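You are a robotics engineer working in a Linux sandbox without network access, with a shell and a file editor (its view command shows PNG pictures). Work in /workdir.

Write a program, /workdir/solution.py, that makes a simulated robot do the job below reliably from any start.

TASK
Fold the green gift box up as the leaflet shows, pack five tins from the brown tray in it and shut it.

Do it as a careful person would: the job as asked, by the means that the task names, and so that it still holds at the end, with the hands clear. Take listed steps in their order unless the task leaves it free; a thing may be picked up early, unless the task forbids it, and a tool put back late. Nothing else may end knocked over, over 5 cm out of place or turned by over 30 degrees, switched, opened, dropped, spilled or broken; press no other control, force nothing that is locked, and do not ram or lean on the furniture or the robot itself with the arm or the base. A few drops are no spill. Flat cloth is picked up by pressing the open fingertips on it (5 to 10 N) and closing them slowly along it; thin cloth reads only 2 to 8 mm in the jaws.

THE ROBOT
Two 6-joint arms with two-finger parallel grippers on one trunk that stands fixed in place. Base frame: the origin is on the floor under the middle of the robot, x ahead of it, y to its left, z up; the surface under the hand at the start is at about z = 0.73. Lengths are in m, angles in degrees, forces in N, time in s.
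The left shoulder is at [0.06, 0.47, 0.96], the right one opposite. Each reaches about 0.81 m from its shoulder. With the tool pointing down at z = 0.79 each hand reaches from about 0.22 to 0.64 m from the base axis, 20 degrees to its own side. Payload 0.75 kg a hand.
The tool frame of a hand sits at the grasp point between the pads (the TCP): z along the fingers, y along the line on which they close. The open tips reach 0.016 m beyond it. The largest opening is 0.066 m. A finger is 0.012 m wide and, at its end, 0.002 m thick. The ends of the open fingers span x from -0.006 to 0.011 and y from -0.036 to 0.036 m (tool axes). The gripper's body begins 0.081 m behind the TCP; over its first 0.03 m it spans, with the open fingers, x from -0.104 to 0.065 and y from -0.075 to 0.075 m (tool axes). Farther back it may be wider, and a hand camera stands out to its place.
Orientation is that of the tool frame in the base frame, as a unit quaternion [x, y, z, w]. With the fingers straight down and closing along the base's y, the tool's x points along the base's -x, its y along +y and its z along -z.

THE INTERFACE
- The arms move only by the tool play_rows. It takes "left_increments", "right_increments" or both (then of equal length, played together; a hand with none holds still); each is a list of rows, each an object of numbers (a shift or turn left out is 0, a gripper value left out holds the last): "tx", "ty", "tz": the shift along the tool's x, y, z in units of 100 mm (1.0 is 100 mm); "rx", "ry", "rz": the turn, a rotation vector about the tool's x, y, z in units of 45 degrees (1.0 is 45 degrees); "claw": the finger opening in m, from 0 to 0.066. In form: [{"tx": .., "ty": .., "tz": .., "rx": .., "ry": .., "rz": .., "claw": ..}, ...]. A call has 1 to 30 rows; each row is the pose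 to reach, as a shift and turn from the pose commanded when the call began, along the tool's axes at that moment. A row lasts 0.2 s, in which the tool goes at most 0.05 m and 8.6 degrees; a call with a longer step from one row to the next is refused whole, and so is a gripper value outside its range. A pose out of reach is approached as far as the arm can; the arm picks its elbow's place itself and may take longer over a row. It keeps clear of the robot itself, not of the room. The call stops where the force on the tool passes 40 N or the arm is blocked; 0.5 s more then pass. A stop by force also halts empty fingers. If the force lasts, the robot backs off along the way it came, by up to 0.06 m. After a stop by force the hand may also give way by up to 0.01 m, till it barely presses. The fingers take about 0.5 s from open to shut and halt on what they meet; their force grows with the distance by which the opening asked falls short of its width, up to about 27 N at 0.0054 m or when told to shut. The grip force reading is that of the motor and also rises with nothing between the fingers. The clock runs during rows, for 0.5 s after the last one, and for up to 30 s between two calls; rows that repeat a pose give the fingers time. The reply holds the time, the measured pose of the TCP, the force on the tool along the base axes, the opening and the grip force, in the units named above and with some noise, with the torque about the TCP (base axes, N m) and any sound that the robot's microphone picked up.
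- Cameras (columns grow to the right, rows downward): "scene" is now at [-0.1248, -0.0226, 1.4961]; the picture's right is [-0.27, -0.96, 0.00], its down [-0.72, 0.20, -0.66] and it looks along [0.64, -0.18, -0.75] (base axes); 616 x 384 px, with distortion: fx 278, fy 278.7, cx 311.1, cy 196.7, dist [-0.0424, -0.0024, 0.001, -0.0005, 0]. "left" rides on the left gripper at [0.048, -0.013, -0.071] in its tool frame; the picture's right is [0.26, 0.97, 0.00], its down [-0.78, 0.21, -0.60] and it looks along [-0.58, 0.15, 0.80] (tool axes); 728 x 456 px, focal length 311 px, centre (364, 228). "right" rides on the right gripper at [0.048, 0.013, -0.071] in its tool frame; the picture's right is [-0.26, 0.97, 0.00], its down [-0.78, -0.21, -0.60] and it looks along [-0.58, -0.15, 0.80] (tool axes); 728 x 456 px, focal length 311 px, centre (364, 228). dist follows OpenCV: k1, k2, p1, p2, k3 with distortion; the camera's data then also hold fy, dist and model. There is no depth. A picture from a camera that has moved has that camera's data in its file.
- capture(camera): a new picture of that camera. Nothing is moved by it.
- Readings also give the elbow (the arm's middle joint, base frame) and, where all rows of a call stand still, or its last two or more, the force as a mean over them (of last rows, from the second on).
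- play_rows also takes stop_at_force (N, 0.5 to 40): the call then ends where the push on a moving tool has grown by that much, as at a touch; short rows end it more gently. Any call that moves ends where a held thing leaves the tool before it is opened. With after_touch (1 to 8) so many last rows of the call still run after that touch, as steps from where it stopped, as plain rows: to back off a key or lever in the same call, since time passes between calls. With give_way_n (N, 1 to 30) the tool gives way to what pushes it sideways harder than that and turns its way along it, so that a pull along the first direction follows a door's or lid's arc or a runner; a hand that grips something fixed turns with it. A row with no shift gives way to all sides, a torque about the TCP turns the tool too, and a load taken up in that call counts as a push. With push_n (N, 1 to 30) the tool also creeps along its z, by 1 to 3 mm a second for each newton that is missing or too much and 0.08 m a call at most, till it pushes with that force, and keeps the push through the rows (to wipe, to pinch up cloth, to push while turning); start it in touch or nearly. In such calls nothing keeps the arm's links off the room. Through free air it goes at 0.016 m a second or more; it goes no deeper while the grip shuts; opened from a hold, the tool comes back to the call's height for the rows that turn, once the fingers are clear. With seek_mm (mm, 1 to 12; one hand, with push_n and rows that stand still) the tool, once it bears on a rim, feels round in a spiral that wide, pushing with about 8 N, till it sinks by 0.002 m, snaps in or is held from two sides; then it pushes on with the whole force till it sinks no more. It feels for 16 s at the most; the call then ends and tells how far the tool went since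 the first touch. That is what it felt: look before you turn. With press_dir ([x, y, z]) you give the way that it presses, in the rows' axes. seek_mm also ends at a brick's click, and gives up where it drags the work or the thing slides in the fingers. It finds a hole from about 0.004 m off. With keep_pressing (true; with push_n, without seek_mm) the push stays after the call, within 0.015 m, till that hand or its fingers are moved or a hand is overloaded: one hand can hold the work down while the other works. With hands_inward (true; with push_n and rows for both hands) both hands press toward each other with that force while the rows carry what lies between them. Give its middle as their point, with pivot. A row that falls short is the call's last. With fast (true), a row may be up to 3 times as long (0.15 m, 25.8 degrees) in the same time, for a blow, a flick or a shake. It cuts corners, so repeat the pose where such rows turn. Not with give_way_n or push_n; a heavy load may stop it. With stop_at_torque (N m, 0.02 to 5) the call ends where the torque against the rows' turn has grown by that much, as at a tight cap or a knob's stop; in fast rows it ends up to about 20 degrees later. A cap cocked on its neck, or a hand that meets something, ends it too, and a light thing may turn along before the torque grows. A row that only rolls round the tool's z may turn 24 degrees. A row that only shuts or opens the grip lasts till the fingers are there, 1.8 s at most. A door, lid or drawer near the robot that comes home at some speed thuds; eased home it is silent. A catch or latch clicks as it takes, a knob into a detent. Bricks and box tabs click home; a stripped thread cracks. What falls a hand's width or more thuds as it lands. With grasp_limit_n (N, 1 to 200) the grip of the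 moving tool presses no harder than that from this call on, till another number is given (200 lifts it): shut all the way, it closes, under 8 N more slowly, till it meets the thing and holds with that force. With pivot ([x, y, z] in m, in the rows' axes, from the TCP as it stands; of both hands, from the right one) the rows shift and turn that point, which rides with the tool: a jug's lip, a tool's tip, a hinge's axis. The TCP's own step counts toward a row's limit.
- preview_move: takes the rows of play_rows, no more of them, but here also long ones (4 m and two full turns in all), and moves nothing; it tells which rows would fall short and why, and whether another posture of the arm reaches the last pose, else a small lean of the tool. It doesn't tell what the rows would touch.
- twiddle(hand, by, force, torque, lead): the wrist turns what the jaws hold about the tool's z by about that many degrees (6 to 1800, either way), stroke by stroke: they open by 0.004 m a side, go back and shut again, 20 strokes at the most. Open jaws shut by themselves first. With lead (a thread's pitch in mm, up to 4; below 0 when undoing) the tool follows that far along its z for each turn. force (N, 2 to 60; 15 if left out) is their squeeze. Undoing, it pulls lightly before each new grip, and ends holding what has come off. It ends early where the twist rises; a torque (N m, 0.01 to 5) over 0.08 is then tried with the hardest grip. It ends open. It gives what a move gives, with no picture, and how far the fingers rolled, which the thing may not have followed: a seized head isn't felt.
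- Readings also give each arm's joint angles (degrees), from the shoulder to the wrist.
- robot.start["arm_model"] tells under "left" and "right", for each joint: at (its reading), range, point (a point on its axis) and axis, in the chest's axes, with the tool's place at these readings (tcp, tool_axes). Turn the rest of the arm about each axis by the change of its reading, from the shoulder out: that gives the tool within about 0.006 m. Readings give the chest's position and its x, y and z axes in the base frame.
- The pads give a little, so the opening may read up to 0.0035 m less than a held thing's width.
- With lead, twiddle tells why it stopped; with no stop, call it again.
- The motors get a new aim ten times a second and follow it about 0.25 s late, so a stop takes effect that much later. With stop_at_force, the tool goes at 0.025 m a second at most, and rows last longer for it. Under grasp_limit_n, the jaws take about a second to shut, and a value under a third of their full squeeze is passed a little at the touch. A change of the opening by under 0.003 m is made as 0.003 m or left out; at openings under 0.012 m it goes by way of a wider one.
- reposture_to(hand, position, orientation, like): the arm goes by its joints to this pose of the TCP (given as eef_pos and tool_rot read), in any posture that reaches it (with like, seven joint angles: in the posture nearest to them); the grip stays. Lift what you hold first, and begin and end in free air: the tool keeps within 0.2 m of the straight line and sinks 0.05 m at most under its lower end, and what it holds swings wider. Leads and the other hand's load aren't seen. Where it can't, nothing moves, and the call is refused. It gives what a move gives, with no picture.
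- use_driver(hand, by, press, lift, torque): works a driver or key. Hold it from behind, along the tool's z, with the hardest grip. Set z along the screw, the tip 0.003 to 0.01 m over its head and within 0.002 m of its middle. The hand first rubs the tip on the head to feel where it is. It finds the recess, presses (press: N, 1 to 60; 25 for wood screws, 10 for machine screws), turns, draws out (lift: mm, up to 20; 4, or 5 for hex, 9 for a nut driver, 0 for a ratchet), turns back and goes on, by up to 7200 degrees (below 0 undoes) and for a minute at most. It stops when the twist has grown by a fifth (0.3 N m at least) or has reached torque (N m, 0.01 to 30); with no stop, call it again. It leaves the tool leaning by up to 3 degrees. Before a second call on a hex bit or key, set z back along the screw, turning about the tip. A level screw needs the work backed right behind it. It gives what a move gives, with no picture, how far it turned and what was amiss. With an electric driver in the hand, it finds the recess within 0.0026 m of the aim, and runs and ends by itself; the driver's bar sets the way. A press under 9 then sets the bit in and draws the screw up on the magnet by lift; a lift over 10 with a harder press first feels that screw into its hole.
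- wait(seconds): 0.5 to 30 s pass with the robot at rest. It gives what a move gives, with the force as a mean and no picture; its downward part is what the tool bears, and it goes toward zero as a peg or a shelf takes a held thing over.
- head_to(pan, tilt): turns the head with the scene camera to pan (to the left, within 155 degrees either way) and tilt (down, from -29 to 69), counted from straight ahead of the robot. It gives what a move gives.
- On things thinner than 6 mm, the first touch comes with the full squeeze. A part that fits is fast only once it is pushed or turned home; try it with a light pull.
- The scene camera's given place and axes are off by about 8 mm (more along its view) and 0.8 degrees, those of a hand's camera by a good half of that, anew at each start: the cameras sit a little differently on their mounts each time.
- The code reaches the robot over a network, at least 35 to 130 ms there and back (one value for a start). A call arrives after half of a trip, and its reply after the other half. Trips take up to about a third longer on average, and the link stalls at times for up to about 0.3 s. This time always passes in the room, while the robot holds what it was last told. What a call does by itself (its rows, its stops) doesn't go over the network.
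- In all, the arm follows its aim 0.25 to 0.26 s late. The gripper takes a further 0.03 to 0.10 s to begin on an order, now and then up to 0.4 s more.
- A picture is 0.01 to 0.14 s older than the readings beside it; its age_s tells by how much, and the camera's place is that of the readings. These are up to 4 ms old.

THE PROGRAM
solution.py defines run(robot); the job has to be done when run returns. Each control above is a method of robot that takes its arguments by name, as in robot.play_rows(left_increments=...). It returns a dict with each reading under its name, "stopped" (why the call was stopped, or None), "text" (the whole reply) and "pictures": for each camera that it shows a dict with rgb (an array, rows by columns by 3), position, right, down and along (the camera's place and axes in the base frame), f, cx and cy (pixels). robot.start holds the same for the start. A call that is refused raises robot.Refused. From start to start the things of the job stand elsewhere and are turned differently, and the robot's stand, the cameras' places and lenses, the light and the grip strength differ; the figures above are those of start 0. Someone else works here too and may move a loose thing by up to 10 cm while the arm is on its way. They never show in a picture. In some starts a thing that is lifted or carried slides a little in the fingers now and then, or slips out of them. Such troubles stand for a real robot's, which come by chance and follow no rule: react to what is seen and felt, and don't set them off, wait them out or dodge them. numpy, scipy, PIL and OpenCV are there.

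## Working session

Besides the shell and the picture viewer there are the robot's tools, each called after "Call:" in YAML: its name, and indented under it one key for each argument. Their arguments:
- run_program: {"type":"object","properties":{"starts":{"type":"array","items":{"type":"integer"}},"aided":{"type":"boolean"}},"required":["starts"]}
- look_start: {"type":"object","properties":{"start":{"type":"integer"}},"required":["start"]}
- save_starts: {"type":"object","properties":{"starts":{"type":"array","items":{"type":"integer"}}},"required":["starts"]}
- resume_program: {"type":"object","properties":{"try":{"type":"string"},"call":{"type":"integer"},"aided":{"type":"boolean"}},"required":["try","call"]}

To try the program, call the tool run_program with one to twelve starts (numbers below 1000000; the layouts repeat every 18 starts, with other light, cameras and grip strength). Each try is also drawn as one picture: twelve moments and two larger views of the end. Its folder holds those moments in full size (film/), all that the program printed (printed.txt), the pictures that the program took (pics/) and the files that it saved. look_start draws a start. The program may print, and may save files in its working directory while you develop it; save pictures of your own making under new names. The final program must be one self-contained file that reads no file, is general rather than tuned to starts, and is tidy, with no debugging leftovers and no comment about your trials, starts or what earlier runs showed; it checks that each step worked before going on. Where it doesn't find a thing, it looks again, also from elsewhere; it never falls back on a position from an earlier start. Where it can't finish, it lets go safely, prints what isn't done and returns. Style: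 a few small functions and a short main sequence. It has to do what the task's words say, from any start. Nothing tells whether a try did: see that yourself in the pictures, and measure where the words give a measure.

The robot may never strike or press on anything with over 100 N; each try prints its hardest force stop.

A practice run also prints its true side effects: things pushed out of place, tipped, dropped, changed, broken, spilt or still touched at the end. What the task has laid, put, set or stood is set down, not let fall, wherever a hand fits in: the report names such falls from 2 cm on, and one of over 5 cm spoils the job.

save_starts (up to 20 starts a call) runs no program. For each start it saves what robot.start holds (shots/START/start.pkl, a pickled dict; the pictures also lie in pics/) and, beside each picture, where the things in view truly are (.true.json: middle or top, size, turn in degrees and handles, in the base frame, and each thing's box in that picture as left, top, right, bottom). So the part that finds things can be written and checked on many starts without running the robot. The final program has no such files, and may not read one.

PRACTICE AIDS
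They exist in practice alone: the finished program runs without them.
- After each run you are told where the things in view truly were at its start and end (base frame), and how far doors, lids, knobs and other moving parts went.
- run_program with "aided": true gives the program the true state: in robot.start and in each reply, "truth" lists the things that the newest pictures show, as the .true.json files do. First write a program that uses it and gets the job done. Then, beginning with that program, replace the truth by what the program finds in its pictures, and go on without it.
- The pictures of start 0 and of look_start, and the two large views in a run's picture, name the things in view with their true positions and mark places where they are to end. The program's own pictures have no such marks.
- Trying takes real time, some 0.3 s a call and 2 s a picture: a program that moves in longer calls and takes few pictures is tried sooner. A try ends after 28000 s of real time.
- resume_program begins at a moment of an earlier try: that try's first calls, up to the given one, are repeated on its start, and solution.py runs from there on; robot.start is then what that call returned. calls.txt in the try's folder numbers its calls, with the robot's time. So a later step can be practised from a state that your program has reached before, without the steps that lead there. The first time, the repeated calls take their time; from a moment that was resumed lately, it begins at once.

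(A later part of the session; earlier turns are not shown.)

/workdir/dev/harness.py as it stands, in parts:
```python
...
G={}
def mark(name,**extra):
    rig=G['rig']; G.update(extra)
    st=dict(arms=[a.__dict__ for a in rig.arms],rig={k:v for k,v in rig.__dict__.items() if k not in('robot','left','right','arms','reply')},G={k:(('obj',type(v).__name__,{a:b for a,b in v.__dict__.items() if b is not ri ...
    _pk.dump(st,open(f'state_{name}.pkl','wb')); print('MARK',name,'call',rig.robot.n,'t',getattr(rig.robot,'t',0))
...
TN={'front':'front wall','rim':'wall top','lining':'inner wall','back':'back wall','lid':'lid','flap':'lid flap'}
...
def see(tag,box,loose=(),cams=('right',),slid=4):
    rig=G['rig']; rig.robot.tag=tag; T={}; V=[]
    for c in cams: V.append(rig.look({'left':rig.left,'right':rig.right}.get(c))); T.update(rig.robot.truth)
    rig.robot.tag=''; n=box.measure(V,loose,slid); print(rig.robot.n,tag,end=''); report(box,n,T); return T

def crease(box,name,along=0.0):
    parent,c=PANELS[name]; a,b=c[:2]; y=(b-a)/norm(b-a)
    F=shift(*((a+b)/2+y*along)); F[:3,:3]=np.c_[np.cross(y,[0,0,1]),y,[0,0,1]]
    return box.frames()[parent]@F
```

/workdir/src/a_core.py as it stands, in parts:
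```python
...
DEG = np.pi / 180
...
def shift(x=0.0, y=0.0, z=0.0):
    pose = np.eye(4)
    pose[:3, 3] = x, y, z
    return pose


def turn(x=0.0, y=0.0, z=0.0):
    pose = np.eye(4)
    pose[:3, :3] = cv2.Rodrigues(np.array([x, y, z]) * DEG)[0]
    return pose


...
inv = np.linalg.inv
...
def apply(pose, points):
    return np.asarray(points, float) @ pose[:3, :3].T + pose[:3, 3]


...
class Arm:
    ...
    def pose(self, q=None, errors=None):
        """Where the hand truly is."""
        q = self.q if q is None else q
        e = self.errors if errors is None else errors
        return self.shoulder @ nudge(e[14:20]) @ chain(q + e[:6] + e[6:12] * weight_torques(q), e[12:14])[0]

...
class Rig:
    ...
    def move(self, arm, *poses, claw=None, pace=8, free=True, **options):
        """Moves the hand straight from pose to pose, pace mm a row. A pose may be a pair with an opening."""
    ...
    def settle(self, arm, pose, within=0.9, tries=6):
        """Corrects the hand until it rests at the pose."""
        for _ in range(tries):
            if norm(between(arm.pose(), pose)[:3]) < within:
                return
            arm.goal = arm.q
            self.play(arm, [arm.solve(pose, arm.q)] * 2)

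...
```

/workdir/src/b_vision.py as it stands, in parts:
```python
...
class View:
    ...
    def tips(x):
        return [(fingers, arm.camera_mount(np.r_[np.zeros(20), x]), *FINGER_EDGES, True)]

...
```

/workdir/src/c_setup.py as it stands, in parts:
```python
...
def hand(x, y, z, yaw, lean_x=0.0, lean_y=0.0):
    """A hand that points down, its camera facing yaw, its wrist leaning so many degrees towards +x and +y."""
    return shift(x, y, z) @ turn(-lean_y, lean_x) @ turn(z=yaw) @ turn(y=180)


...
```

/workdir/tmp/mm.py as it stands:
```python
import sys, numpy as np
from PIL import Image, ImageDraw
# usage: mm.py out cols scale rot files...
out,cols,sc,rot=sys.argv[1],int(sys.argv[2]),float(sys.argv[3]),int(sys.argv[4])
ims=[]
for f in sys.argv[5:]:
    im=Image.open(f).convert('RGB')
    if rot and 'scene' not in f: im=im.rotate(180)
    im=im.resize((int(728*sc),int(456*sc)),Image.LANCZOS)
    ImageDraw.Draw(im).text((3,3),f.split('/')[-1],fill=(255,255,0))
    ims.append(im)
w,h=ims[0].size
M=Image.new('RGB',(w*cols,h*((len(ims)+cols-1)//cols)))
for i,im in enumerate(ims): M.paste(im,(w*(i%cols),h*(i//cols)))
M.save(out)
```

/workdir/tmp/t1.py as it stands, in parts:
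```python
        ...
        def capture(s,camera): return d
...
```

```bash
cd /workdir && cat dev/harness.py dev/x1.py dev/x6.py mk.py sh.sh
```

```text
import pickle as _pk, base64 as _b64, traceback as _tb
np.set_printoptions(suppress=True,linewidth=200,precision=1)
class Spy:
    def __init__(s,r): s.r=r; s.n=0; s.start=r.start; s.Refused=r.Refused; s.truth={}; s.pics=[]; s.tag=''; s.trace=[]
    def __getattr__(s,k):
        f=getattr(s.r,k)
        def g(**kw):
            r=f(**kw); s.n+=1
            if 'time' in r: s.t=r['time']
            for line in r['text'].split('\n'):
                if any(w in line.lower() for w in('sound','heard','click','thud','short')): print('   !!',s.n,line[:200])
            if k=='capture':
                s.truth={t['name'].replace('green gift box','').strip() or 'box':t for t in r.get('truth') or []}
                c=kw['camera']; p=r['pictures'][c]; name=f'v{s.n:04d}_{c}_{s.tag}'
                cv2.imwrite(name+'.jpg',np.asarray(p['rgb'])[...,::-1],[1,95])
                rig=G.get('rig'); arm={'left':rig.left,'right':rig.right}.get(c)
                v=View({**p,'rgb':np.zeros((4,4,3))})
                s.pics.append((name,{a:b for a,b in p.items() if a!='rgb'},arm.pose()@arm.camera_mount() if arm else v.pose@nudge(rig.head_errors),r.get('truth'),[(a.pose(),a.width) for a in rig.arms]))
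            return r
        return g
G={}
def mark(name,**extra):
    rig=G['rig']; G.update(extra)
    st=dict(arms=[a.__dict__ for a in rig.arms],rig={k:v for k,v in rig.__dict__.items() if k not in('robot','left','right','arms','reply')},G={k:(('obj',type(v).__name__,{a:b for a,b in v.__dict__.items() if b is not rig}) if type(v).__name__ in('Box','Room') else v) for k,v in G.items() if k!='rig'},n=rig.robot.n)
    _pk.dump(st,open(f'state_{name}.pkl','wb')); print('MARK',name,'call',rig.robot.n,'t',getattr(rig.robot,'t',0))
def snap(tag,*cams):
    rig=G['rig']; rig.robot.tag=tag; T={}
    for c in cams or ('scene',): rig.robot.capture(camera=c); T.update(rig.robot.truth)
    rig.robot.tag=''
    ab=lambda k:''.join(w[0] for w in k.split()).upper()
    print(rig.robot.n,tag,T.get('box',{}).get('centre'),T.get('box',{}).get('yaw'),T.get('box',{}).get('tilt'),' '.join(f"{ab(k)}={t['now']:.0f}" for k,t in sorted(T.items()) if abs(t.get('now',0))>0.5))
    return T
def where(arm,B,tag=''):
    p=inv(B)@arm.pose(); e=between(arm.nominal(arm.q),arm.aim)
    print('   ',tag,arm.name,p[:3,3],'z',np.round(p[:3,2]*100),'w',round(arm.width,1),'F',G['rig'].reply[arm.name+'_contact_force'],'grip',G['rig'].reply[arm.name+'_finger_force'],'q',(arm.q/DEG).round().astype(int)[3:],'dq',(arm.q-arm.goal)/DEG)
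_play=Rig.play
def _traced(self,arm,path,claws=None,free=True,**o):
    try: _play(self,arm,path,claws,free,**o)
    finally:
        r=self.reply; self.robot.trace.append(dict(n=self.robot.n,arm=arm.name,q=arm.q,aimq=arm.solve_nominal(arm.aim,arm.q),goal=arm.goal,way=arm.way,free=free,F=r[arm.name+'_contact_force'],T=r[arm.name+'_torque'],stopped=r['stopped'],pose=arm.pose(),w=arm.width))
Rig.play=_traced
def run(robot):
    spy=Spy(robot); rig=G['rig']=Rig(spy)
    if STATE:
        st=_pk.loads(_b64.b64decode(STATE))
        for a,d in zip(rig.arms,st['arms']): a.__dict__.update(d)
        rig.__dict__.update(st['rig']); spy.n=st['n']; rig.reply=robot.start
        for k,v in st['G'].items():
            if isinstance(v,tuple) and len(v)==3 and isinstance(v[0],str) and v[0]=='obj':
                o=object.__new__(globals()[v[1]]); o.__dict__.update(v[2]); v=o
            G[k]=v
    try: experiment(rig)
    except Exception: print("\n".join(l for l in _tb.format_exc().split("\n") if l.strip(" ~^"))[-900:])
    _pk.dump(spy.pics,open('pics.pkl','wb'))
    _pk.dump(spy.trace,open('trace.pkl','wb'))
    print(' '*1600+'.')
TN={'front':'front wall','rim':'wall top','lining':'inner wall','back':'back wall','lid':'lid','flap':'lid flap'}
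for _a,_b in(('near','left'),('far','right')):
    for _n in('side','front ear','back ear'): TN[f'{_a} {_n}']=f'{_b} {_n}'
    TN[f'{_a} wing']=f'{_b} lid wing'
def report(box,n=None,T=None):
    T=G['rig'].robot.truth if T is None else T
    print('      est',np.array([box.state[k] for k in('x','y','yaw')]),' '.join(f"{k}={box.state[k]:.0f}/{T.get(TN[k],{}).get('now',np.nan):.0f}"+(f'({n[k]})' if n else '') for k in TN if abs(box.state[k])>0.5 or abs(T.get(TN[k],{}).get('now',0))>1),sum(n.values()) if n else '')
def see(tag,box,loose=(),cams=('right',),slid=4):
    rig=G['rig']; rig.robot.tag=tag; T={}; V=[]
    for c in cams: V.append(rig.look({'left':rig.left,'right':rig.right}.get(c))); T.update(rig.robot.truth)
    rig.robot.tag=''; n=box.measure(V,loose,slid); print(rig.robot.n,tag,end=''); report(box,n,T); return T

def crease(box,name,along=0.0):
    parent,c=PANELS[name]; a,b=c[:2]; y=(b-a)/norm(b-a)
    F=shift(*((a+b)/2+y*along)); F[:3,:3]=np.c_[np.cross(y,[0,0,1]),y,[0,0,1]]
    return box.frames()[parent]@F
def experiment(rig):
    for a in rig.arms: park(rig,a)
    rig.robot.head_to(pan=12,tilt=52)
    place=find_blank(rig); print(place)
    for a in rig.arms[::-1]:
        print(learn_arm(rig,a,place),a.errors/ARM_SPREAD); print((a.lag*100).round().tolist())
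        if a.side<0: park(rig,a)
    B=on_table(*place); L,R=rig.arms
    rig.swing(R,B@hand(-60,-150,90,90,0,-55)); rig.move(R,B@hand(-80,-130,50,90,0,-60))
    mark('cal',place=place)
    H=B@shift(-86.5,0,0)
    def pinch(a,phi,w,press=6):
        return (H@shift(a,0,3-press)@turn(y=phi)@shift(-w/2)@turn(z=-90)@turn(y=180),w)
    rig.swing(L,pinch(12,-2.2,66,-60)[0]); rig.move(L,pinch(12,-2.2,66,-6)); where(L,H); rig.settle(L,pinch(12,-2.2,66,-6)[0]); where(L,H)
    for p in (0,3,6,9):
        rig.move(L,pinch(12,-2.2,66,p),pace=3,free=False); where(L,H,f'p{p}')
    snap('down','right','left')
    rig.move(L,pinch(10,-2.2,59,9),pace=3,free=False); where(L,H); snap('sq','right','left')
    for a,phi,w in ((7.5,10,56),(5,22,53),(3,38,50)):
        rig.move(L,pinch(a,phi,w,9)[0],claw=w,pace=8,free=False); where(L,H); snap(f'r{phi}','right')
    rig.move(L,pinch(3,38,62,9),free=False); where(L,H); snap('open','right','left')
    rig.robot.wait(seconds=5); snap('later','right')
def fold(rig,box,name,al,W,a,yaw,side,bends,P=19):
        L=rig.left; H=None
        def pinch(a,phi,w,z=0): return H@shift(a,0,1.5+z+2.1*np.sin(max(phi,0)*DEG))@turn(y=phi)@shift(-w/2)@turn(x=side)@turn(z=yaw)@turn(y=180)
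        def hook(th,phi,h,pre,w): return (H@turn(y=th)@shift(-W+pre,0,-1.5)@turn(y=phi-th)@shift(w/2,0,-h)@turn(z=yaw)@turn(y=180),w)
        def tell(tag):
            rig.robot.tag=tag; rig.robot.capture(camera='right'); T=rig.robot.truth; P=inv(H)@L.pose(); tips=apply(P,[(0,L.width/2,0),(0,-L.width/2,0)])+[0,0,1.5]
            print(f"  {rig.robot.t} {tag:8}",'tips',np.round(tips[:,::2],1).tolist(),'w',round(L.width,1),'grip',rig.reply['left_finger_force'],'F',rig.reply['left_contact_force'],'T',rig.reply['left_torque'][:2],'ang',T[TN[name]]['now'],T['box']['centre'],T['box']['tilt'])
            return T[TN[name]]['now']
        def span(a,phi,h): return a*np.cos(phi*DEG)+np.sqrt(W*W-(a*np.sin(phi*DEG)+1.5+h)**2)-h/10
        lean=-2.3; a0=a+(66-a-W)/2
        H=crease(box,name,al); rig.swing(L,pinch(a0,lean,66,150),claw=66); rig.move(L,pinch(a0,lean,66,70),pace=20); see('',box,(),('left','right')); H=crease(box,name,al)
        rig.move(L,pinch(a0,lean,66,6)); rig.settle(L,pinch(a0,lean,66,6))
        rig.move(L,pinch(a0,lean,66),pace=4,press=P)
        rig.move(L,pinch(a+3,lean,a+W),claw=a+W-3,press=P); tell('sq')
        b=L.width-W
        rig.move(L,*[pinch(a+5,phi,span(b,phi,0)) for phi in (6,12)],pace=4,press=P); tell('r0')
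        rig.move(L,*[pinch(a+5,phi,span(b,phi,0)) for phi in (22,30)],claw=L.claw-3,pace=4,press=P)
        if tell('r1')<20: rig.move(L,pinch(a0,lean,66,70),claw=66); return
        rig.move(L,pinch(a,28,57,4),(pinch(a,22,64,6),64),(pinch(5,5,66,15),66),hook(14,-15,10,-8,50),free=False); see('',box,(),('left','right')); H=crease(box,name,al); tell('o1')
        rig.move(L,*[hook(th,-15+(th-14)/5,10,pre,50) for th,pre in((14,5),(30,7),(45,6),(60,4))],pace=5,free=False); tell('h60')
        mark('h60')
        last=60
        for th,hold in bends:
            arc=[hook(t,max(-6,(t-100)*0.7),12,2,10) if t>85 else hook(t,-6,12,2,50) for t in np.linspace(last,th,8)]
            arc=[hook(t,max(-6,(t-100)*0.7),12,2,66) for t in np.linspace(last,th,8)]
            rig.move(L,*arc,free=False); tell(f'b{th}')
            if hold: rig.reply=rig.robot.wait(seconds=hold); tell('held')
            last=30
            rig.move(L,*[hook(t,max(-6,(t-100)*0.7),12,2,66) for t in np.linspace(th,last,8)],free=False); tell('rel')
        rig.robot.wait(seconds=20); tell('later')
def experiment(rig):
    box=G['box']=Box(G['place']); L,R=rig.arms
    hold=lambda z: box.pose()@hand(10,-62,z,90,0,-45)
    rig.move(R,hold(80),hold(15),claw=50,pace=20); rig.move(R,hold(6.5),press=20); where(R,box.pose())
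    fold(rig,box,'near side',45,49.5,11,90,0,((60,0),(90,0),(90,20),(120,0),(140,0),(140,20)))
import sys,glob,base64,pickle
src=''.join(open(f).read() for f in sorted(glob.glob('/workdir/src/*.py')))
if len(sys.argv)>1:
    st=''
    if len(sys.argv)>2:
        d=glob.glob(f'/workdir/runs/{int(sys.argv[2].split("_")[0]):03d}_'+('start'+sys.argv[2].split('_')[1] if '_' in sys.argv[2] else '*'))[0]; b=open(f'{d}/state_{sys.argv[3]}.pkl','rb').read(); st=base64.b64encode(b).decode(); print('resume',d.split('/')[-1],pickle.loads(b)['n'])
    src+=f'STATE={st!r}\n'+open('/workdir/dev/harness.py').read()+open(f'/workdir/dev/{sys.argv[1]}.py').read()
open('/workdir/solution.py','w').write(src.rstrip()+'\n'); compile(src,'solution.py','exec')
#!/bin/bash
# show last run: printed text and a montage of pictures matching $1 (regex)
D=${4:-$(ls -d /workdir/runs/* | tail -1)}; echo $D; date; sed 's/ *$//' $D/printed.txt | grep -v '^----' | cut -c1-260
F=$(ls $D/v*.jpg | grep -E "${1:-_[a-z]+_.+\.jpg}" | grep -v '_\.jpg$' | head -${5:-20})
[ -n "$F" ] && python3 /workdir/tmp/mm.py /workdir/tmp/a.jpg ${2:-3} ${3:-0.6} 1 $F
true
```

View /workdir/start0/pics/000_scene.png

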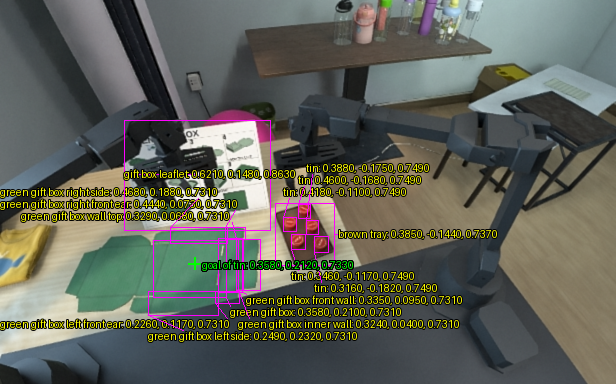

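```bash
cd /workdir && ./sh.sh . 4 0.5 "" 12; cat shots/15/pics/*scene*.true.json 2>/dev/null | head -c 5000; ls shots/15 shots/15/pics
```

```text
/workdir/runs/018_start15
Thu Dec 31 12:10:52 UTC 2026
     right [ 11.  -63.6   6.6] z [ -0.  71. -71.] w 50.0 F [3.0, 2.9, 22.2] grip 0.1 q [-122  -27   98] dq [-0.2 -0.1  0.2  0.  -0.2 -0.3]
67       est [387.4 155.   -3.5]  381
  114.4 sq       tips [[-48.6, 0.7], [10.3, 2.6]] w 59.0 grip 4.6 F [-6.0, 8.5, 20.6] T [-0.19, -0.79] ang 0.2 [0.392, 0.157, 0.731] 0
  116.2 r0       tips [[-46.5, 14.9], [10.4, 2.9]] w 58.2 grip 2.9 F [-11.0, 8.7, 18.4] T [-0.19, -0.86] ang 16.8 [0.392, 0.157, 0.731] 0
  118.3 r1       tips [[-38.1, 31.3], [10.5, 3.5]] w 56.0 grip 3.3 F [-15.3, 11.9, 26.7] T [-0.15, -0.53] ang 37.9 [0.392, 0.157, 0.731] 0
84       est [388.2 153.3  -3.5] near side=0/14(35) 308
  120.9 o1       tips [[-52.9, 7.0], [-4.4, 19.7]] w 50.2 grip 0.0 F [2.6, -5.0, -0.4] T [0.16, 0.05] ang 13.6 [0.392, 0.157, 0.731] 0
  124.1 h60      tips [[-34.2, 28.9], [17.1, 32.8]] w 51.5 grip 4.1 F [-14.0, 11.0, 3.4] T [-0.01, -0.04] ang 45.3 [0.392, 0.157, 0.731] 0
MARK h60 call 87 t 124.1
  126.4 b60      tips [[-35.9, 28.5], [29.9, 33.5]] w 66.0 grip 0.3 F [-15.4, 9.4, 6.0] T [-0.08, 0.15] ang 37.9 [0.394, 0.156, 0.731] 0
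  128.6 rel      tips [[-43.7, 12.2], [22.1, 18.1]] w 66.0 grip 0.0 F [-2.0, -1.4, 5.5] T [0.17, 0.29] ang 17.1 [0.395, 0.156, 0.731] 0
  131.0 b90      tips [[-8.6, 36.6], [57.2, 41.9]] w 66.0 grip 0.1 F [-12.9, 8.6, 4.9] T [-0.07, 0.07] ang 64.1 [0.404, 0.153, 0.731] 0
  133.2 rel      tips [[-38.4, 15.0], [27.2, 21.6]] w 66.0 grip 0.0 F [2.4, -2.0, 3.0] T [0.15, 0.13] ang 30.2 [0.404, 0.153, 0.731] 0
  135.5 b90      tips [[1.0, 39.0], [66.7, 45.3]] w 66.0 grip 0.0 F [-5.5, 7.0, 2.2] T [-0.14, -0.1] ang 30.2 [0.404, 0.153, 0.731] 0
  156.1 held     tips [[1.0, 39.0], [66.7, 45.3]] w 66.0 grip 0.1 F [-2.0, 2.1, 2.0] T [-0.03, -0.03] ang 30.2 [0.404, 0.153, 0.731] 0
  158.3 rel      tips [[-39.0, 14.2], [26.7, 20.6]] w 66.0 grip 0.0 F [1.6, -1.0, 3.8] T [0.16, 0.17] ang 30.2 [0.404, 0.153, 0.731] 0
  162.0 b120     tips [[19.6, 31.9], [83.5, 15.4]] w 66.0 grip 0.1 F [-7.8, 5.9, 2.5] T [-0.01, -0.17] ang 30.2 [0.404, 0.153, 0.731] 0
  165.6 rel      tips [[-38.7, 14.0], [26.9, 20.5]] w 66.0 grip 0.1 F [0.8, -1.3, 3.9] T [0.16, 0.12] ang 28.0 [0.404, 0.153, 0.731] 0
  169.3 b140     tips [[31.8, 33.4], [86.9, 3.3]] w 62.8 grip 0.0 F [-15.6, 12.1, 26.3] T [0.02, -0.44] ang 30.2 [0.404, 0.153, 0.731] 0
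  173.0 rel      tips [[-39.2, 14.6], [26.5, 21.3]] w 66.0 grip 0.0 F [1.8, -1.5, 3.3] T [0.21, 0.12] ang 29.2 [0.404, 0.153, 0.731] 0
  176.7 b140     tips [[31.9, 33.5], [87.0, 3.3]] w 62.8 grip 0.1 F [-15.5, 12.3, 26.2] T [0.04, -0.53] ang 29.3 [0.404, 0.153, 0.731] 0
  197.3 held     tips [[31.9, 33.5], [87.0, 3.3]] w 62.8 grip 0.1 F [-9.5, 7.4, 26.4] T [0.14, -0.26] ang 29.3 [0.404, 0.152, 0.731] 0
  201.0 rel      tips [[-39.1, 13.8], [26.6, 20.2]] w 66.0 grip 0.1 F [1.7, -2.1, 4.4] T [0.18, 0.15] ang 29.3 [0.404, 0.152, 0.731] 0
  221.7 later    tips [[-39.1, 13.8], [26.6, 20.2]] w 66.0 grip 0.1 F [1.7, -2.1, 4.4] T [0.18, 0.15] ang 29.3 [0.404, 0.153, 0.731] 0
                                                                                                                                                                                                                                                                    
{"time_s": 0.0, "things": [{"name": "green gift box", "centre": [0.392, 0.157, 0.731], "size": [0.173, 0.183, 0.003], "yaw": -4.0, "tilt": 0, "foot_top_z": [0.73, 0.733], "box": [191, 158, 252, 214]}, {"name": "tin", "centre": [0.371, -0.242, 0.749], "size": [0.042, 0.042, 0.025], "yaw": 58.0, "tilt": 0, "foot_top_z": [0.736, 0.761], "box": [337, 151, 349, 166]}, {"name": "green gift box inside", "top": [0.392, 0.159, 0.733], "size": [0.146, 0.146], "yaw": -4.0}, {"name": "tin", "centre": [0.374, -0.171, 0.749], "size": [0.042, 0.042, 0.025], "yaw": 83.0, "tilt": 0, "foot_top_z": [0.736, 0.761], "box": [315, 156, 328, 170]}, {"name": "tin", "centre": [0.435, -0.209, 0.749], "size": [0.042, 0.042, 0.025], "yaw": 33.0, "tilt": 0, "foot_top_z": [0.736, 0.761], "box": [321, 138, 334, 153]}, {"name": "tin", "centre": [0.311, -0.203, 0.749], "size": [0.042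, 0.042, 0.025], "yaw": 108.0, "tilt": 0, "foot_top_z": [0.736, 0.761], "box": [330, 168, 344, 184]}, {"name": "tin", "centre": [0.432, -0.281, 0.749], "size": [0.042, 0.042, 0.025], "yaw": 8.0, "tilt": 0, "foot_top_z": [0.736, 0.761], "box": [342, 135, 355, 149]}, {"name": "brown tray", "centre": [0.388, -0.216, 0.737], "size": [0.135, 0.21, 0.014], "yaw": 58.0, "tilt": 0, "foot_top_z": [0.73, 0.744], "box": [305, 130, 360, 189]}, {"name": "green gift box front wall", "centre": [0.383, 0.041, 0.731], "moves": "turns", "axis": [-1.0, 0.07, 0.0], "pivot": [0.385, 0.066, 0.731], "now": -0.0, "shut_open": [90.0, 0.0], "box": [247, 156, 268, 203]}, {"name": "green gift box wall top", "centre": [0.381, 0.012, 0.731], "moves": "turns", "axis": [-1.0, 0.07, 0.0], "pivot": [0.382, 0.016, 0.731], "now": -0.0, "shut_open": [90.0, 0.0], "box": [262, 156, 270, 199]}, {"name": "green gift box left front ear", "centre": [0.272, 0.048, 0.731], "handles": [[0.281, 0.025, 0.731]], "moves": "turns", "axis": [-1.0, 0.07, 0.0], "pivot": [0.273, 0.077, 0.731], "now": -0.0, "shut_open": [90.0, 0.0], "box": [250, 200, 272, 218]}, {"name": "green gift box inner wall", "centre": [0.379, -0.015, 0.731], "handles": [[0.378, -0.032, 0.731]], "moves": "turns", "axis": [-1.0, 0.07, 0.0], "pivot": [0.381, 0.009, 0.731], "now": 0.0, "shut_open": [90.0, 0.0], "box": [264, 154, 286, 199]}, {"name": "green gift box left side", "centre": [0.28, 0.165, 0.731], "moves": "turns", "axis": [0.07, 1.0, 0.0], "pivot": [0.305, 0.163, 0.731], "now": 0.0, "shut_open": [90.0, 0.0], "box": [191, 203, 252, 229]}, {"name": "green gift box right front ear", "centre": [0.495, 0.032, 0.731], "handles": [[0.489, 0.01, 0.731]], "moves": "turns", "axis": [-1.0, 0.07, 0.0], "pivot": [0.497, 0.061, 0.731], "now": -0.0, "shut_open":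 [90.0, 0.0], "box": [245, 146, 264, 157]}, {"name": "green gift box right side", "centre": [0.503, 0.149, 0.731], "moves": "turns", "axis": [-0.07, -1.0, 0.0], "pivot": [0.478, 0.151, 0.731], "now": 0.0, "shut_open": [90.0, 0.0], "box": [193, 147, 246, 167]}, {"name": "green gift box back wall", "centre": [0.4, 0.274, 0.731], "moves": "turns", "axis": [1.0, -0.07, 0.0], "pivot": [0.398, 0.249, 0.731], "now": -0.0, "shut_open": [90.0, 0.0], "box": [174, 168, 192, 217]}]}shots/15:
pics
start.pkl

shots/15/pics:
000_left.json
000_left.png
000_left.true.json
000_right.json
000_right.png
000_right.true.json
000_scene.json
000_scene.png
000_scene.true.json
```

View /workdir/tmp/a.jpg

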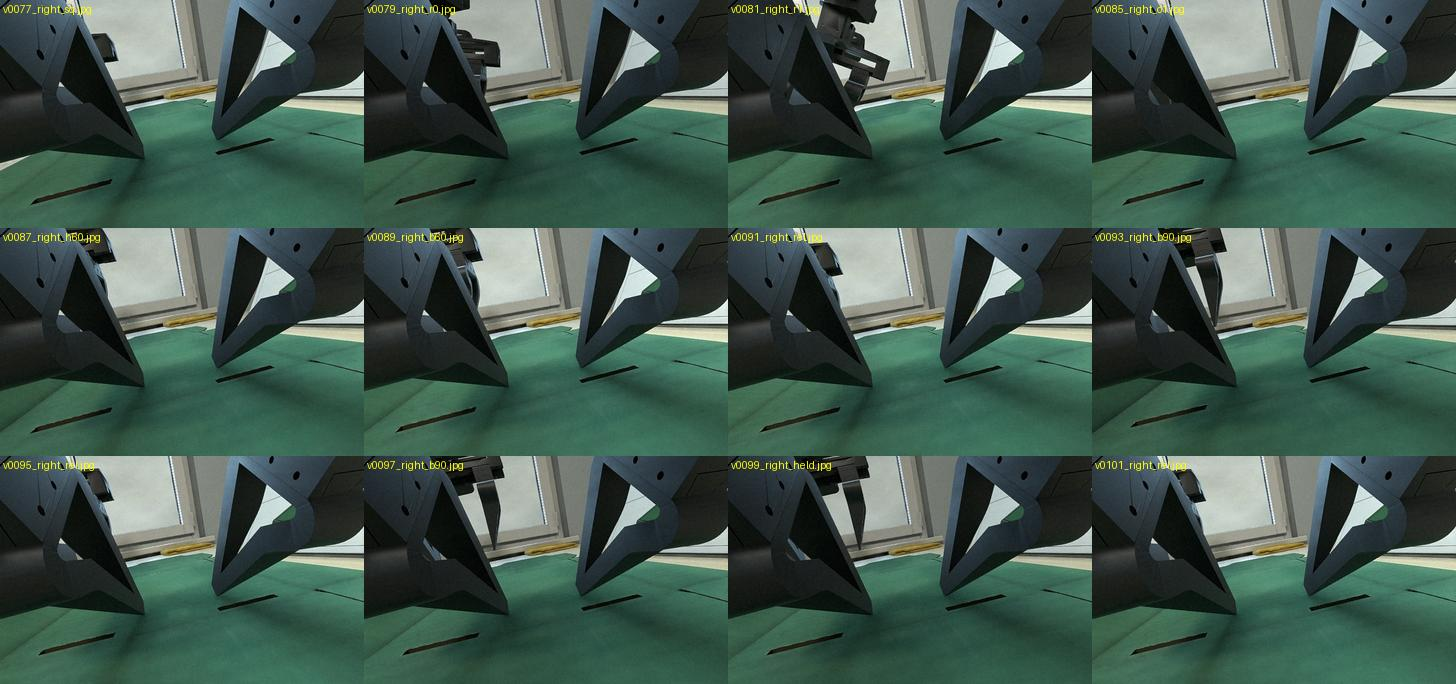

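```bash
cd /workdir && python3 - <<'E'
import json,glob
seen={}
for f in glob.glob('shots/15/pics/*.true.json')+glob.glob('shots/3/pics/*.true.json'):
    for t in json.load(open(f))['things']:
        seen.setdefault(t['name'],t)
import pickle
for d in sorted(glob.glob('runs/*/pics.pkl')):
    for p in pickle.load(open(d,'rb')):
        if len(p)>3 and p[3]:
            for t in p[3]:
                if isinstance(t,dict): seen.setdefault(t['name'],t)
for k,t in seen.items(): print({a:b for a,b in t.items() if a!='box'})
E
```

```text
{'name': 'green gift box', 'centre': [0.392, 0.157, 0.731], 'size': [0.173, 0.183, 0.003], 'yaw': -4.0, 'tilt': 0, 'foot_top_z': [0.73, 0.733]}
{'name': 'tin', 'centre': [0.371, -0.242, 0.749], 'size': [0.042, 0.042, 0.025], 'yaw': 58.0, 'tilt': 0, 'foot_top_z': [0.736, 0.761]}
{'name': 'green gift box inside', 'top': [0.392, 0.159, 0.733], 'size': [0.146, 0.146], 'yaw': -4.0}
{'name': 'brown tray', 'centre': [0.388, -0.216, 0.737], 'size': [0.135, 0.21, 0.014], 'yaw': 58.0, 'tilt': 0, 'foot_top_z': [0.73, 0.744]}
{'name': 'green gift box front wall', 'centre': [0.383, 0.041, 0.731], 'moves': 'turns', 'axis': [-1.0, 0.07, 0.0], 'pivot': [0.385, 0.066, 0.731], 'now': -0.0, 'shut_open': [90.0, 0.0]}
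{'name': 'green gift box wall top', 'centre': [0.381, 0.012, 0.731], 'moves': 'turns', 'axis': [-1.0, 0.07, 0.0], 'pivot': [0.382, 0.016, 0.731], 'now': -0.0, 'shut_open': [90.0, 0.0]}
{'name': 'green gift box left front ear', 'centre': [0.272, 0.048, 0.731], 'handles': [[0.281, 0.025, 0.731]], 'moves': 'turns', 'axis': [-1.0, 0.07, 0.0], 'pivot': [0.273, 0.077, 0.731], 'now': -0.0, 'shut_open': [90.0, 0.0]}
{'name': 'green gift box inner wall', 'centre': [0.379, -0.015, 0.731], 'handles': [[0.378, -0.032, 0.731]], 'moves': 'turns', 'axis': [-1.0, 0.07, 0.0], 'pivot': [0.381, 0.009, 0.731], 'now': 0.0, 'shut_open': [90.0, 0.0]}
{'name': 'green gift box left side', 'centre': [0.28, 0.165, 0.731], 'moves': 'turns', 'axis': [0.07, 1.0, 0.0], 'pivot': [0.305, 0.163, 0.731], 'now': 0.0, 'shut_open': [90.0, 0.0]}
{'name': 'green gift box right front ear', 'centre': [0.495, 0.032, 0.731], 'handles': [[0.489, 0.01, 0.731]], 'moves': 'turns', 'axis': [-1.0, 0.07, 0.0], 'pivot': [0.497, 0.061, 0.731], 'now': -0.0, 'shut_open': [90.0, 0.0]}
{'name': 'green gift box right side', 'centre': [0.503, 0.149, 0.731], 'moves': 'turns', 'axis': [-0.07, -1.0, 0.0], 'pivot': [0.478, 0.151, 0.731], 'now': 0.0, 'shut_open': [90.0, 0.0]}
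{'name': 'green gift box back wall', 'centre': [0.4, 0.274, 0.731], 'moves': 'turns', 'axis': [1.0, -0.07, 0.0], 'pivot': [0.398, 0.249, 0.731], 'now': -0.0, 'shut_open': [90.0, 0.0]}
{'name': 'green gift box left back ear', 'centre': [0.306, 0.182, 0.731], 'handles': [[0.317, 0.202, 0.731]], 'moves': 'turns', 'axis': [1.0, -0.06, 0.0], 'pivot': [0.304, 0.154, 0.731], 'now': 0.0, 'shut_open': [90.0, 0.0]}
{'name': 'green gift box lid flap', 'centre': [0.415, 0.492, 0.731], 'handles': [[0.416, 0.505, 0.731]], 'moves': 'turns', 'axis': [1.0, -0.07, 0.0], 'pivot': [0.414, 0.471, 0.731], 'now': 0.0, 'shut_open': [90.0, 0.0]}
{'name': 'green gift box left lid wing', 'centre': [0.307, 0.395, 0.731], 'handles': [[0.293, 0.408, 0.731]], 'moves': 'turns', 'axis': [0.07, 1.0, 0.0], 'pivot': [0.326, 0.391, 0.731], 'now': 0.0, 'shut_open': [90.0, 0.0]}
{'name': 'green gift box lid', 'centre': [0.408, 0.385, 0.731], 'moves': 'turns', 'axis': [1.0, -0.07, 0.0], 'pivot': [0.402, 0.298, 0.731], 'now': 0.0, 'shut_open': [90.0, 0.0]}
{'name': 'green gift box right lid wing', 'centre': [0.509, 0.381, 0.731], 'handles': [[0.525, 0.391, 0.731]], 'moves': 'turns', 'axis': [-0.07, -1.0, 0.0], 'pivot': [0.49, 0.379, 0.731], 'now': 0.0, 'shut_open': [90.0, 0.0]}
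{'name': 'yellow t-shirt', 'centre': [0.583, 0.685, 0.741], 'corners': [[0.686, 0.587, 0.732], [0.683, 0.778, 0.749], [0.488, 0.773, 0.748], [0.486, 0.595, 0.735]], 'top_z': 0.763, 'own_corners': [[0.693, 0.713, 0.743], [0.692, 0.637, 0.738], [0.613, 0.619, 0.739], [0.612, 0.748, 0.741]], 'lies_open': 0.28, 'neck': [0.695, 0.69, 0.739]}
{'name': 'gift box leaflet', 'centre': [0.672, 0.042, 0.863], 'size': [0.42, 0.193, 0.265], 'yaw': -89.0, 'tilt': 0, 'foot_top_z': [0.73, 0.995]}
{'name': 'green gift box right back ear', 'centre': [0.511, 0.265, 0.731], 'handles': [[0.508, 0.287, 0.731]], 'moves': 'turns', 'axis': [1.0, -0.07, 0.0], 'pivot': [0.51, 0.237, 0.731], 'now': 0.0, 'shut_open': [90.0, 0.0]}
```

```bash
cd /workdir && grep -l grasp_limit dev/*.py runs/*/calls.txt runs/*/*.py 2>/dev/null; cat dev/x5.py; ls runs/017_start15 | head -20; for r in 006 007 008 010 011; do echo == $r; sed 's/ *$//' runs/${r}_*/printed.txt | cut -c1-200 | head -14; done
```

```text
runs/008_start15/solution.py
def experiment(rig):
    box=G['box']=Box(G['place']); L,R=rig.arms
    park(rig,R)
    name,al,W,a,lean,yaw='near side',0,49.5,11,-2.3,-90
    def pinch(a,phi,w,z=0):
        return crease(box,name,al)@shift(a,0,1.5+z)@turn(y=phi)@shift(-w/2)@turn(z=yaw)@turn(y=180)
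    def tell(tag,pic=True):
        if pic: rig.robot.capture(camera='scene')
        T=rig.robot.truth; P=inv(H)@L.pose(); tips=apply(P,[(0,L.width/2,0),(0,-L.width/2,0)])+[0,0,1.5]
        print(f"  {tag:8}",'tips',np.round(tips,1).tolist(),'w',round(L.width,1),'grip',rig.reply['left_finger_force'],'F',rig.reply['left_contact_force'],*(('ang',T['left side']['now'],T['box']['centre']) if pic else ()))
    a0=a+(66-a-W)/2; press=12
    rig.swing(L,pinch(a0,lean,66,60),claw=66)
    for wait,rows,deg,over in ((2,3,3,3),(0,1,1.5,3),(0,1,3,3),(0,1,6,3),(0,6,1.5,3),(0,12,0.7,3),(0,3,3,3),(2,3,3,3),(0,3,3,2),(0,3,3,5),(2,6,1.5,3)):
        print(wait,rows,deg,over)
        box.measure([rig.look(L)])
        rig.move(L,pinch(a0,lean,66,6)); rig.settle(L,pinch(a0,lean,66,6))
        rig.move(L,pinch(a0,lean,66),pace=4,press=press); H=crease(box,name,al)
        rig.move(L,pinch(a,lean,a+W),claw=a+W-over,press=press); tell('sq',0)
        if wait: rig.robot.wait(seconds=wait)
        rig.move(L,*[pinch(a,lean+deg*(i+1),a+W) for i in range(rows)],pace=9,press=press); tell('rolled')
        rig.move(L,pinch(a,5,66,20),pinch(a+20,0,66,20),pinch(a+20,0,66,-2),pinch(a0,lean,66,60),pace=20,claw=66,free=False)
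calls.txt
film
film.png
pics
pics.pkl
printed.txt
solution.py
trace.pkl
v0066_left_.jpg
v0067_right_.jpg
v0075_right_sq.jpg
v0077_right_r0.jpg
v0079_right_r1.jpg
== 006
     left [-22.8  -0.5   1.4] z [   5.   -0. -100.] w 66.0 aim- [-4.9  3.7 -7.7] F [1.4, -0.1, 13.3] grip 0.1
    -2.5,50 left [-24.2  -1.2   1.6] z [   5.   -0. -100.] w 52.7 aim- [-2.6  4.1 -7.8] F [-5.2, 7.5, 12.6] grip 7.9
    15,50 left [-22.1  -3.1   9.4] z [-25.  -0. -97.] w 49.6 aim- [ 0.6  3.1 -5.7] F [-7.0, 6.6, 9.4] grip 0.0
    35,47 left [-16.3  -3.9  17.1] z [-56.  -0. -83.] w 46.2 aim- [-1.9  4.6 -6.3] F [-5.5, 5.7, 8.5] grip 0.1
75 r35_47 [0.393, 0.155, 0.731] -4.0 0 LS=1
    35,60 left [-20.3  -4.3  21. ] z [-56.  -1. -83.] w 60.0 aim- [-0.4  2.2  2.5] F [8.8, -8.5, -3.3] grip 0.0
77 r35_60 [0.395, 0.155, 0.731] -4.0 0 LS=1
    -2.5,60 left [-26.6  -2.9   1.5] z [   5.   -0. -100.] w 60.1 aim- [-1.2  0.6  2.9] F [4.9, -7.5, -6.4] grip 0.1
    -2.5,46 left [-21.7  -4.9   1.8] z [   5.   -0. -100.] w 46.0 aim- [ 0.7  3.5 -5.5] F [-7.5, 7.1, 8.2] grip 0.0
80 r-2.5_46 [0.397, 0.154, 0.731] -3.0 0
    35,46 left [-15.5  -6.5  16.9] z [-56.  -1. -83.] w 45.7 aim- [-1.2  7.1 -7. ] F [-4.5, 3.1, 8.2] grip 0.0
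82 r35_46 [0.398, 0.153, 0.731] -3.0 0
    35,56 left [-18.1  -5.   19.4] z [-56.  -1. -83.] w 56.2 aim- [0.  3.7 2.9] F [6.0, -4.9, -4.7] grip 0.1
84 r35_56 [0.399, 0.154, 0.731] -3.0 0
== 007
     left [-18.   -3.    1.4] z [   4.   -0. -100.] w 66.0 aim- [-0.9  2.3 -7.4] F [-4.6, 5.1, 15.6] grip 0.1
    -2.5,58 left [-17.8  -3.4   1.4] z [   5.   -0. -100.] w 60.1 aim- [-0.9  3.3 -7.9] F [-6.5, 7.3, 16.2] grip 5.8
    12,58 left [-16.2  -3.4   8.9] z [-19.  -1. -98.] w 57.6 aim- [-2.   3.6 -7.5] F [-5.6, 6.2, 10.5] grip 0.1
71 r12_58      est [388.5 153.9  -3.2]  376
--------------------------------------------------------------------------------------------------------------------------------------------------------------------------------------------------------
== 008
    -1.8,66 left [-18.5  -2.3   1.6] z [   4.   -1. -100.] w 65.0 aim- [ -1.7   1.6 -10.8] F [-8.2, 10.7, 23.4] grip 0.1
    sq left [-16.3  -2.7   1.9] z [   3.   -1. -100.] w 61.3 aim- [ -2.3   3.3 -11. ] F [-10.7, 12.8, 23.1] grip 8.0
    sq left [-16.2  -2.8   1.9] z [   3.   -0. -100.] w 61.3 aim- [ -2.3   3.4 -11. ] F [-10.1, 12.6, 22.3] grip 8.2
    8,0 left [-15.3  -3.3   7.1] z [-13.  -0. -99.] w 60.7 aim- [ -2.9   3.7 -11. ] F [-8.9, 12.6, 22.7] grip 7.9
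75 r8_0      est [389.6 152.2  -3. ] near side=13/13(54) 338
    20,0 left [-10.   -0.7  10.9] z [-33.  -1. -94.] w 45.0 aim- [-6.3  1.3 -8.9] F [-4.7, 7.0, 12.9] grip 0.1
77 r20_0      est [389.3 151.2  -2.9] near side=-1/1(59) 311
--------------------------------------------------------------------------------------------------------------------------------------------------------------------------------------------------------
== 010
    12 left [-0.3 -1.1 11.7] z [   0.    0. -100.] w 40.0 aim- [-2.4  4.7 -5.7] F [0.7, -2.2, 3.6] grip 0.1
    9 left [-0.9 -0.5  8.1] z [   0.    1. -100.] w 40.0 aim- [-1.6  3.7 -4.8] F [-0.7, 0.6, 3.2] grip 0.0
    6 left [-1.6  0.2  5.2] z [  -0.    1. -100.] w 40.0 aim- [-0.5  2.4 -4.6] F [-2.5, 2.3, 3.4] grip 0.0
    3 left [-2.1  0.5  3.2] z [  -1.    1. -100.] w 39.8 aim- [ 0.9  1.2 -5. ] F [-8.6, 8.1, 7.8] grip 0.2
    0 left [-0.8 -0.6  3.2] z [   0.    1. -100.] w 39.6 aim- [ 0.7  1.4 -7.2] F [-8.1, 8.3, 11.0] grip 0.1
    -3 left [ 2.3 -3.4  3. ] z [   1.    0. -100.] w 39.4 aim- [-0.8  3.1 -9. ] F [-7.8, 7.9, 15.2] grip 0.1
    +u left [ 3.7 -4.5  3. ] z [   1.   -0. -100.] w 40.3 aim- [ 3.7  6.3 -8.6] F [-10.5, 8.6, 14.2] grip 0.6
    -u left [ 1.1 -2.4  3.3] z [   1.   -1. -100.] w 39.8 aim- [-3.5  1.2  2.7] F [9.8, -7.7, -1.9] grip 0.0
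    12 left [-42.  230.   11.7] z [-27.  -0. -96.] w 40.0 aim- [-0.1  2.3 -3. ] F [-3.6, -0.1, 3.7] grip 0.0
    9 left [-42.7 230.3   9.1] z [-27.  -0. -96.] w 40.0 aim- [ 1.8  1.6 -3.2] F [-5.8, 2.1, 4.7] grip 0.0
    6 left [-41.6 229.9   8. ] z [-26.  -1. -96.] w 38.9 aim- [ 2.2  1.7 -4.6] F [-8.9, 3.4, 14.3] grip 0.1
    3 left [-40.7 230.    7.9] z [-26.  -1. -96.] w 37.9 aim- [ 2.9  1.2 -7.2] F [-13.3, 5.7, 22.2] grip 0.0
    +u left [-38.6 229.7   8. ] z [-27.  -0. -96.] w 37.8 aim- [ 4.4  2.4 -6.8] F [-15.0, 4.1, 20.5] grip 0.2
    -u left [-38.3 229.1   7.8] z [-23.  -1. -97.] w 40.1 aim- [-4.4  1.2  0.3] F [9.1, -0.4, 1.1] grip 0.7
== 011
64 pre      est [387.6 155.6  -3.4]  381
    near wing left [-12.7   0.1  -0.1] z [   3.   -0. -100.] w 65.0 F [-3.8, 1.3, 22.8] grip 0.0 q [ 3 20 74] dq [ 0.2  0.   0.  -0.9  0.2  0.7]
    sq left [-11.8  -0.    0.2] z [   2.   -0. -100.] w 60.0 F [-12.8, 5.7, 24.2] grip 12.5 q [ 2 21 74] dq [ 0.1 -0.1  0.2 -1.4  0.7  1.1]
    rolled left [-3.6 -0.  17. ] z [-59.   1. -81.] w 52.6 F [-18.7, 7.2, 31.3] grip 10.0 q [-5 72 85] dq [-0.4 -0.   0.8  0.1  0.3 -0.4]
75 rolled [0.391, 0.157, 0.732] -4.0 0 LLW=55
near wing the left arm was stopped: stopped in row 1 (left hand): the force on the tool passed its limit at 49 N (the readings are from after the stop); the commanded pose is now the measured one
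79 pre      est [390.4 155.4  -3.4] near wing=0/23(0) 89
    flap left [-11.4  -3.9  -0.5] z [   4.   -1. -100.] w 65.9 F [-5.8, 1.6, 21.7] grip 0.1 q [-2 35 13] dq [ 0.1 -0.   0.3 -0.1  0.4  0.2]
    sq left [-11.3  -3.6  -0.3] z [   4.   -1. -100.] w 59.8 F [4.9, 3.5, 8.9] grip 11.8 q [-2 35 13] dq [ 0.7 -0.1  0.4 -0.2  0.1  0.7]
    rolled left [-5.2 -3.2 16.4] z [-57.  -1. -82.] w 51.8 F [-12.1, 6.2, 23.4] grip 3.1 q [ 46  52 -47] dq [ 1.4 -0.2  0.6  0.  -0.4  0.1]
86 rolled [0.394, 0.157, 0.732] -4.0 0 LLW=23 LF=52
88 open      est [391.9 172.1  -3.6] flap=-0/22(43) near wing=0/23(0) 58
91 pre      est [391.8 153.1  -3.8] flap=-0/22(0) near wing=0/23(1) 290
    far wing left [-8.9 -1.1 -0.3] z [   4.   -0. -100.] w 63.5 F [-14.9, 3.4, 25.5] grip 0.1 q [ 1 51 83] dq [ 0.  -0.2  0.5  0.2 -0.   0. ]
```

```bash
cd /workdir && cat > dev/x7.py <<'E'
def experiment(rig):
    box=G['box']; L,R=rig.arms; name,al,W,yaw='near side',45,49.5,90
    H=crease(box,name,al)
    def tell(tag):
        rig.robot.tag=tag; rig.robot.capture(camera='right'); T=rig.robot.truth; P=inv(H)@L.pose(); tips=apply(P,[(0,L.width/2,0),(0,-L.width/2,0)])+[0,0,1.5]
        print(f"  {rig.robot.t} {tag:8}",'tips',np.round(tips[:,::2],1).tolist(),'phi',round(np.arcsin(-P[0,2])/DEG),'w',round(L.width,1),'grip',rig.reply['left_finger_force'],'F',rig.reply['left_contact_force'],'T',rig.reply['left_torque'][:2],'ang',T[TN[name]]['now'],T['box']['centre'],T['box']['tilt'])
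        box.state[name]=T[TN[name]]['now']; return T[TN[name]]['now']
    def at(x,z,phi): return H@shift(x,0,z-1.5)@turn(y=phi)@turn(z=yaw)@turn(y=180)
    def face(th,d,gam=0): return H@turn(y=th)@shift(d-W)@turn(y=gam-90)@turn(z=yaw)@turn(y=180)
    rig.move(L,at(-22,22,-15),at(-30,22,-15),at(-30,70,-15),free=False)
    rig.move(R,shift(z=30)@R.pose(),box.pose()@hand(-70,-170,60,90,0,-55),claw=66,free=False,pace=20)
    def regrip():
        nonlocal H
        th=tell('rest'); see('',box,(),('left','right'),8); H=crease(box,name,al)
        phi=max(th-90,-25); gam=phi-th+90
        ez=W*np.sin(th*DEG); h=min((ez-2.5)/np.cos(phi*DEG),25); d=(h+3*np.sin(gam*DEG))/np.cos(gam*DEG); w=d*np.sin(gam*DEG)+3*np.cos(gam*DEG)-h/10
        E=H@turn(y=th)@shift(-W,0,-1.5)@turn(y=phi-th)
        P=lambda out,w,up=0: E@shift(h/10-out+w/2,0,up-h)@turn(z=yaw)@turn(y=180)
        print('   fork',h,d,w)
        rig.move(L,P(4,w+10,h+15),claw=w+10); rig.move(L,P(3,w+10,1),pace=5); rig.settle(L,P(3,w+10,1),1.5,2); tell('in')
        rig.move(L,P(0,w),claw=0,free=False); rig.move(L,P(0,w),P(0,w),free=False); tell('sq')
        return max(h,12),th,phi
    for top,hold in ((90,0),(90,0),(90,25),(110,0),(130,0),(130,25)):
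        d,th,phi=regrip()
        rig.move(L,*[face(t,d) for t in np.linspace(phi+90,top,6)],pace=4,free=False,press=3); tell(f'b{top}')
        if hold: rig.reply=rig.robot.wait(seconds=hold); tell('held')
        rig.move(L,*[face(t,d) for t in np.linspace(top,max(top-35,65),4)],pace=6,free=False); tell('back')
        P=L.pose(); rig.move(L,P@shift(z=-5),claw=50,free=False); rig.move(L,P@shift(z=-50),free=False)
        mark(f'b{top}_{hold}')
    tell('rest')
E
python3 mk.py x7 18 h60
```

```text
resume 018_start15 87
```

Call:
resume_program:
  try: "018_start15"
  call: 87
  aided: true

```text
start 15: the program ran to its end; ended at 130 s after 5 calls; force stops 0; side effects: none; picture: runs/019_start15/film.png
truly, at the start (base frame, m): green gift box middle [0.392, 0.157, 0.731], turned -4.0 degrees; tin middle [0.371, -0.242, 0.749], turned 58.0 degrees; green gift box inside top [0.392, 0.159, 0.733], turned -4.0 degrees; tin middle [0.374, -0.171, 0.749], turned 83.0 degrees; tin middle [0.435, -0.209, 0.749], turned 33.0 degrees; tin middle [0.311, -0.203, 0.749], turned 108.0 degrees; tin middle [0.432, -0.281, 0.749], turned 8.0 degrees; brown tray middle [0.388, -0.216, 0.737], turned 58.0 degrees; green gift box front wall middle [0.383, 0.041, 0.731], turned to -0.0 degrees (shut 90.0, open 0.0); green gift box wall top middle [0.381, 0.012, 0.731], turned to -0.0 degrees (shut 90.0, open 0.0); green gift box left front ear middle [0.272, 0.048, 0.731], turned to -0.0 degrees (shut 90.0, open 0.0); green gift box inner wall middle [0.379, -0.015, 0.731], turned to 0.0 degrees (shut 90.0, open 0.0); green gift box left side middle [0.28, 0.165, 0.731], turned to 0.0 degrees (shut 90.0, open 0.0); green gift box right front ear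 middle [0.495, 0.032, 0.731], turned to -0.0 degrees (shut 90.0, open 0.0); green gift box right side middle [0.503, 0.149, 0.731], turned to 0.0 degrees (shut 90.0, open 0.0); green gift box back wall middle [0.4, 0.274, 0.731], turned to -0.0 degrees (shut 90.0, open 0.0)
truly, at the end (base frame, m): green gift box middle [0.393, 0.155, 0.732], turned -5.0 degrees; tin middle [0.371, -0.242, 0.749], turned 58.0 degrees; green gift box inside top [0.393, 0.157, 0.733], turned -5.0 degrees; tin middle [0.374, -0.171, 0.749], turned 83.0 degrees; tin middle [0.435, -0.209, 0.749], turned 33.0 degrees; tin middle [0.311, -0.203, 0.749], turned 108.0 degrees; green gift box left side middle [0.283, 0.165, 0.74], turned to 19.5 degrees (shut 90.0, open 0.0); green gift box inner wall middle [0.378, -0.017, 0.732], turned to -0.0 degrees (shut 90.0, open 0.0); green gift box left front ear middle [0.273, 0.048, 0.74], turned to 0.0 degrees (shut 90.0, open 0.0); green gift box wall top middle [0.38, 0.011, 0.732], turned to -0.0 degrees (shut 90.0, open 0.0); green gift box left back ear middle [0.293, 0.281, 0.74], turned to 0.0 degrees (shut 90.0, open 0.0); green gift box front wall middle [0.383, 0.039, 0.732], turned to 0.1 degrees (shut 90.0, open 0.0); green gift box back wall middle [0.402, 0.272, 0.731], turned to -0.0 degrees (shut 90.0, open 0.0); green gift box right front ear middle [0.494, 0.029, 0.732], turned to 0.1 degrees (shut 90.0, open 0.0); green gift box left lid wing middle [0.311, 0.395, 0.732], turned to 0.0 degrees (shut 90.0, open 0.0); brown tray middle [0.388, -0.216, 0.737], turned 58.0 degrees
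truly, parts that move: green gift box front wall turns from 90 (shut) to 0 (open) degrees: -0 at the start, -0 to 0.1 on the way, 0.1 at the end; green gift box wall top turns from 90 (shut) to 0 (open) degrees: -0 at the start, -0 to -0 on the way, -0 at the end; green gift box left front ear turns from 90 (shut) to 0 (open) degrees: -0 at the start, -0 to -0 on the way, 0 at the end; green gift box inner wall turns from 90 (shut) to 0 (open) degrees: 0 at the start, 0 to 0 on the way, -0 at the end; green gift box left side turns from 90 (shut) to 0 (open) degrees: 0 at the start, 0 to 45.3 on the way, 19.5 at the end; green gift box right front ear turns from 90 (shut) to 0 (open) degrees: -0 at the start, -0 to 0.1 on the way, 0.1 at the end; green gift box right side turns from 90 (shut) to 0 (open) degrees: 0 at the start, 0 to 0 on the way, 0 at the end; green gift box back wall turns from 90 (shut) to 0 (open) degrees: -0 at the start, -0 to -0 on the way, -0 at the end
  129.6 rest     tips [[-52.7, 66.2], [-4.2, 79.1]] phi -15 w 50.2 grip 0.1 F [0.0, -0.2, -7.3] T [-0.15, -0.06] ang 19.5 [0.393, 0.155, 0.732] 0
92       est [388.5 153.5  -4.3] near side=20/20(98) 619
   fork 15.473153527593567 25.128651841476103 18.47843465271208
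Traceback (most recent call last):
  File "solution.py", line 624, in run
    try: experiment(rig)
  File "solution.py", line 668, in experiment
    d,th,phi=regrip()
  File "solution.py", line 664, in regrip
    rig.move(L,P(4,w+10,h+15),claw=w+10); rig.move(L,P(3,w+10,1),pace=5); rig.settle(L,P(3,w+10,1),1.5,2); tell('in')
  File "solution.py", line 240, in move
    raise Failed(f"the {arm.name} hand cannot reach {pose[:3, 3].round()}")
<run_path>.Failed: the left hand cannot reach [263. 208. 765.]
                                                                                                                                                                                                                                                                                                                                                                                                                                                                                                                                                                                                                                                                                                                                                                                                                                                                                                                                                                                                                                                                                                                                                                                                                                                                                                                                                                                                                                                                                                                                                                                                                                                                .
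```

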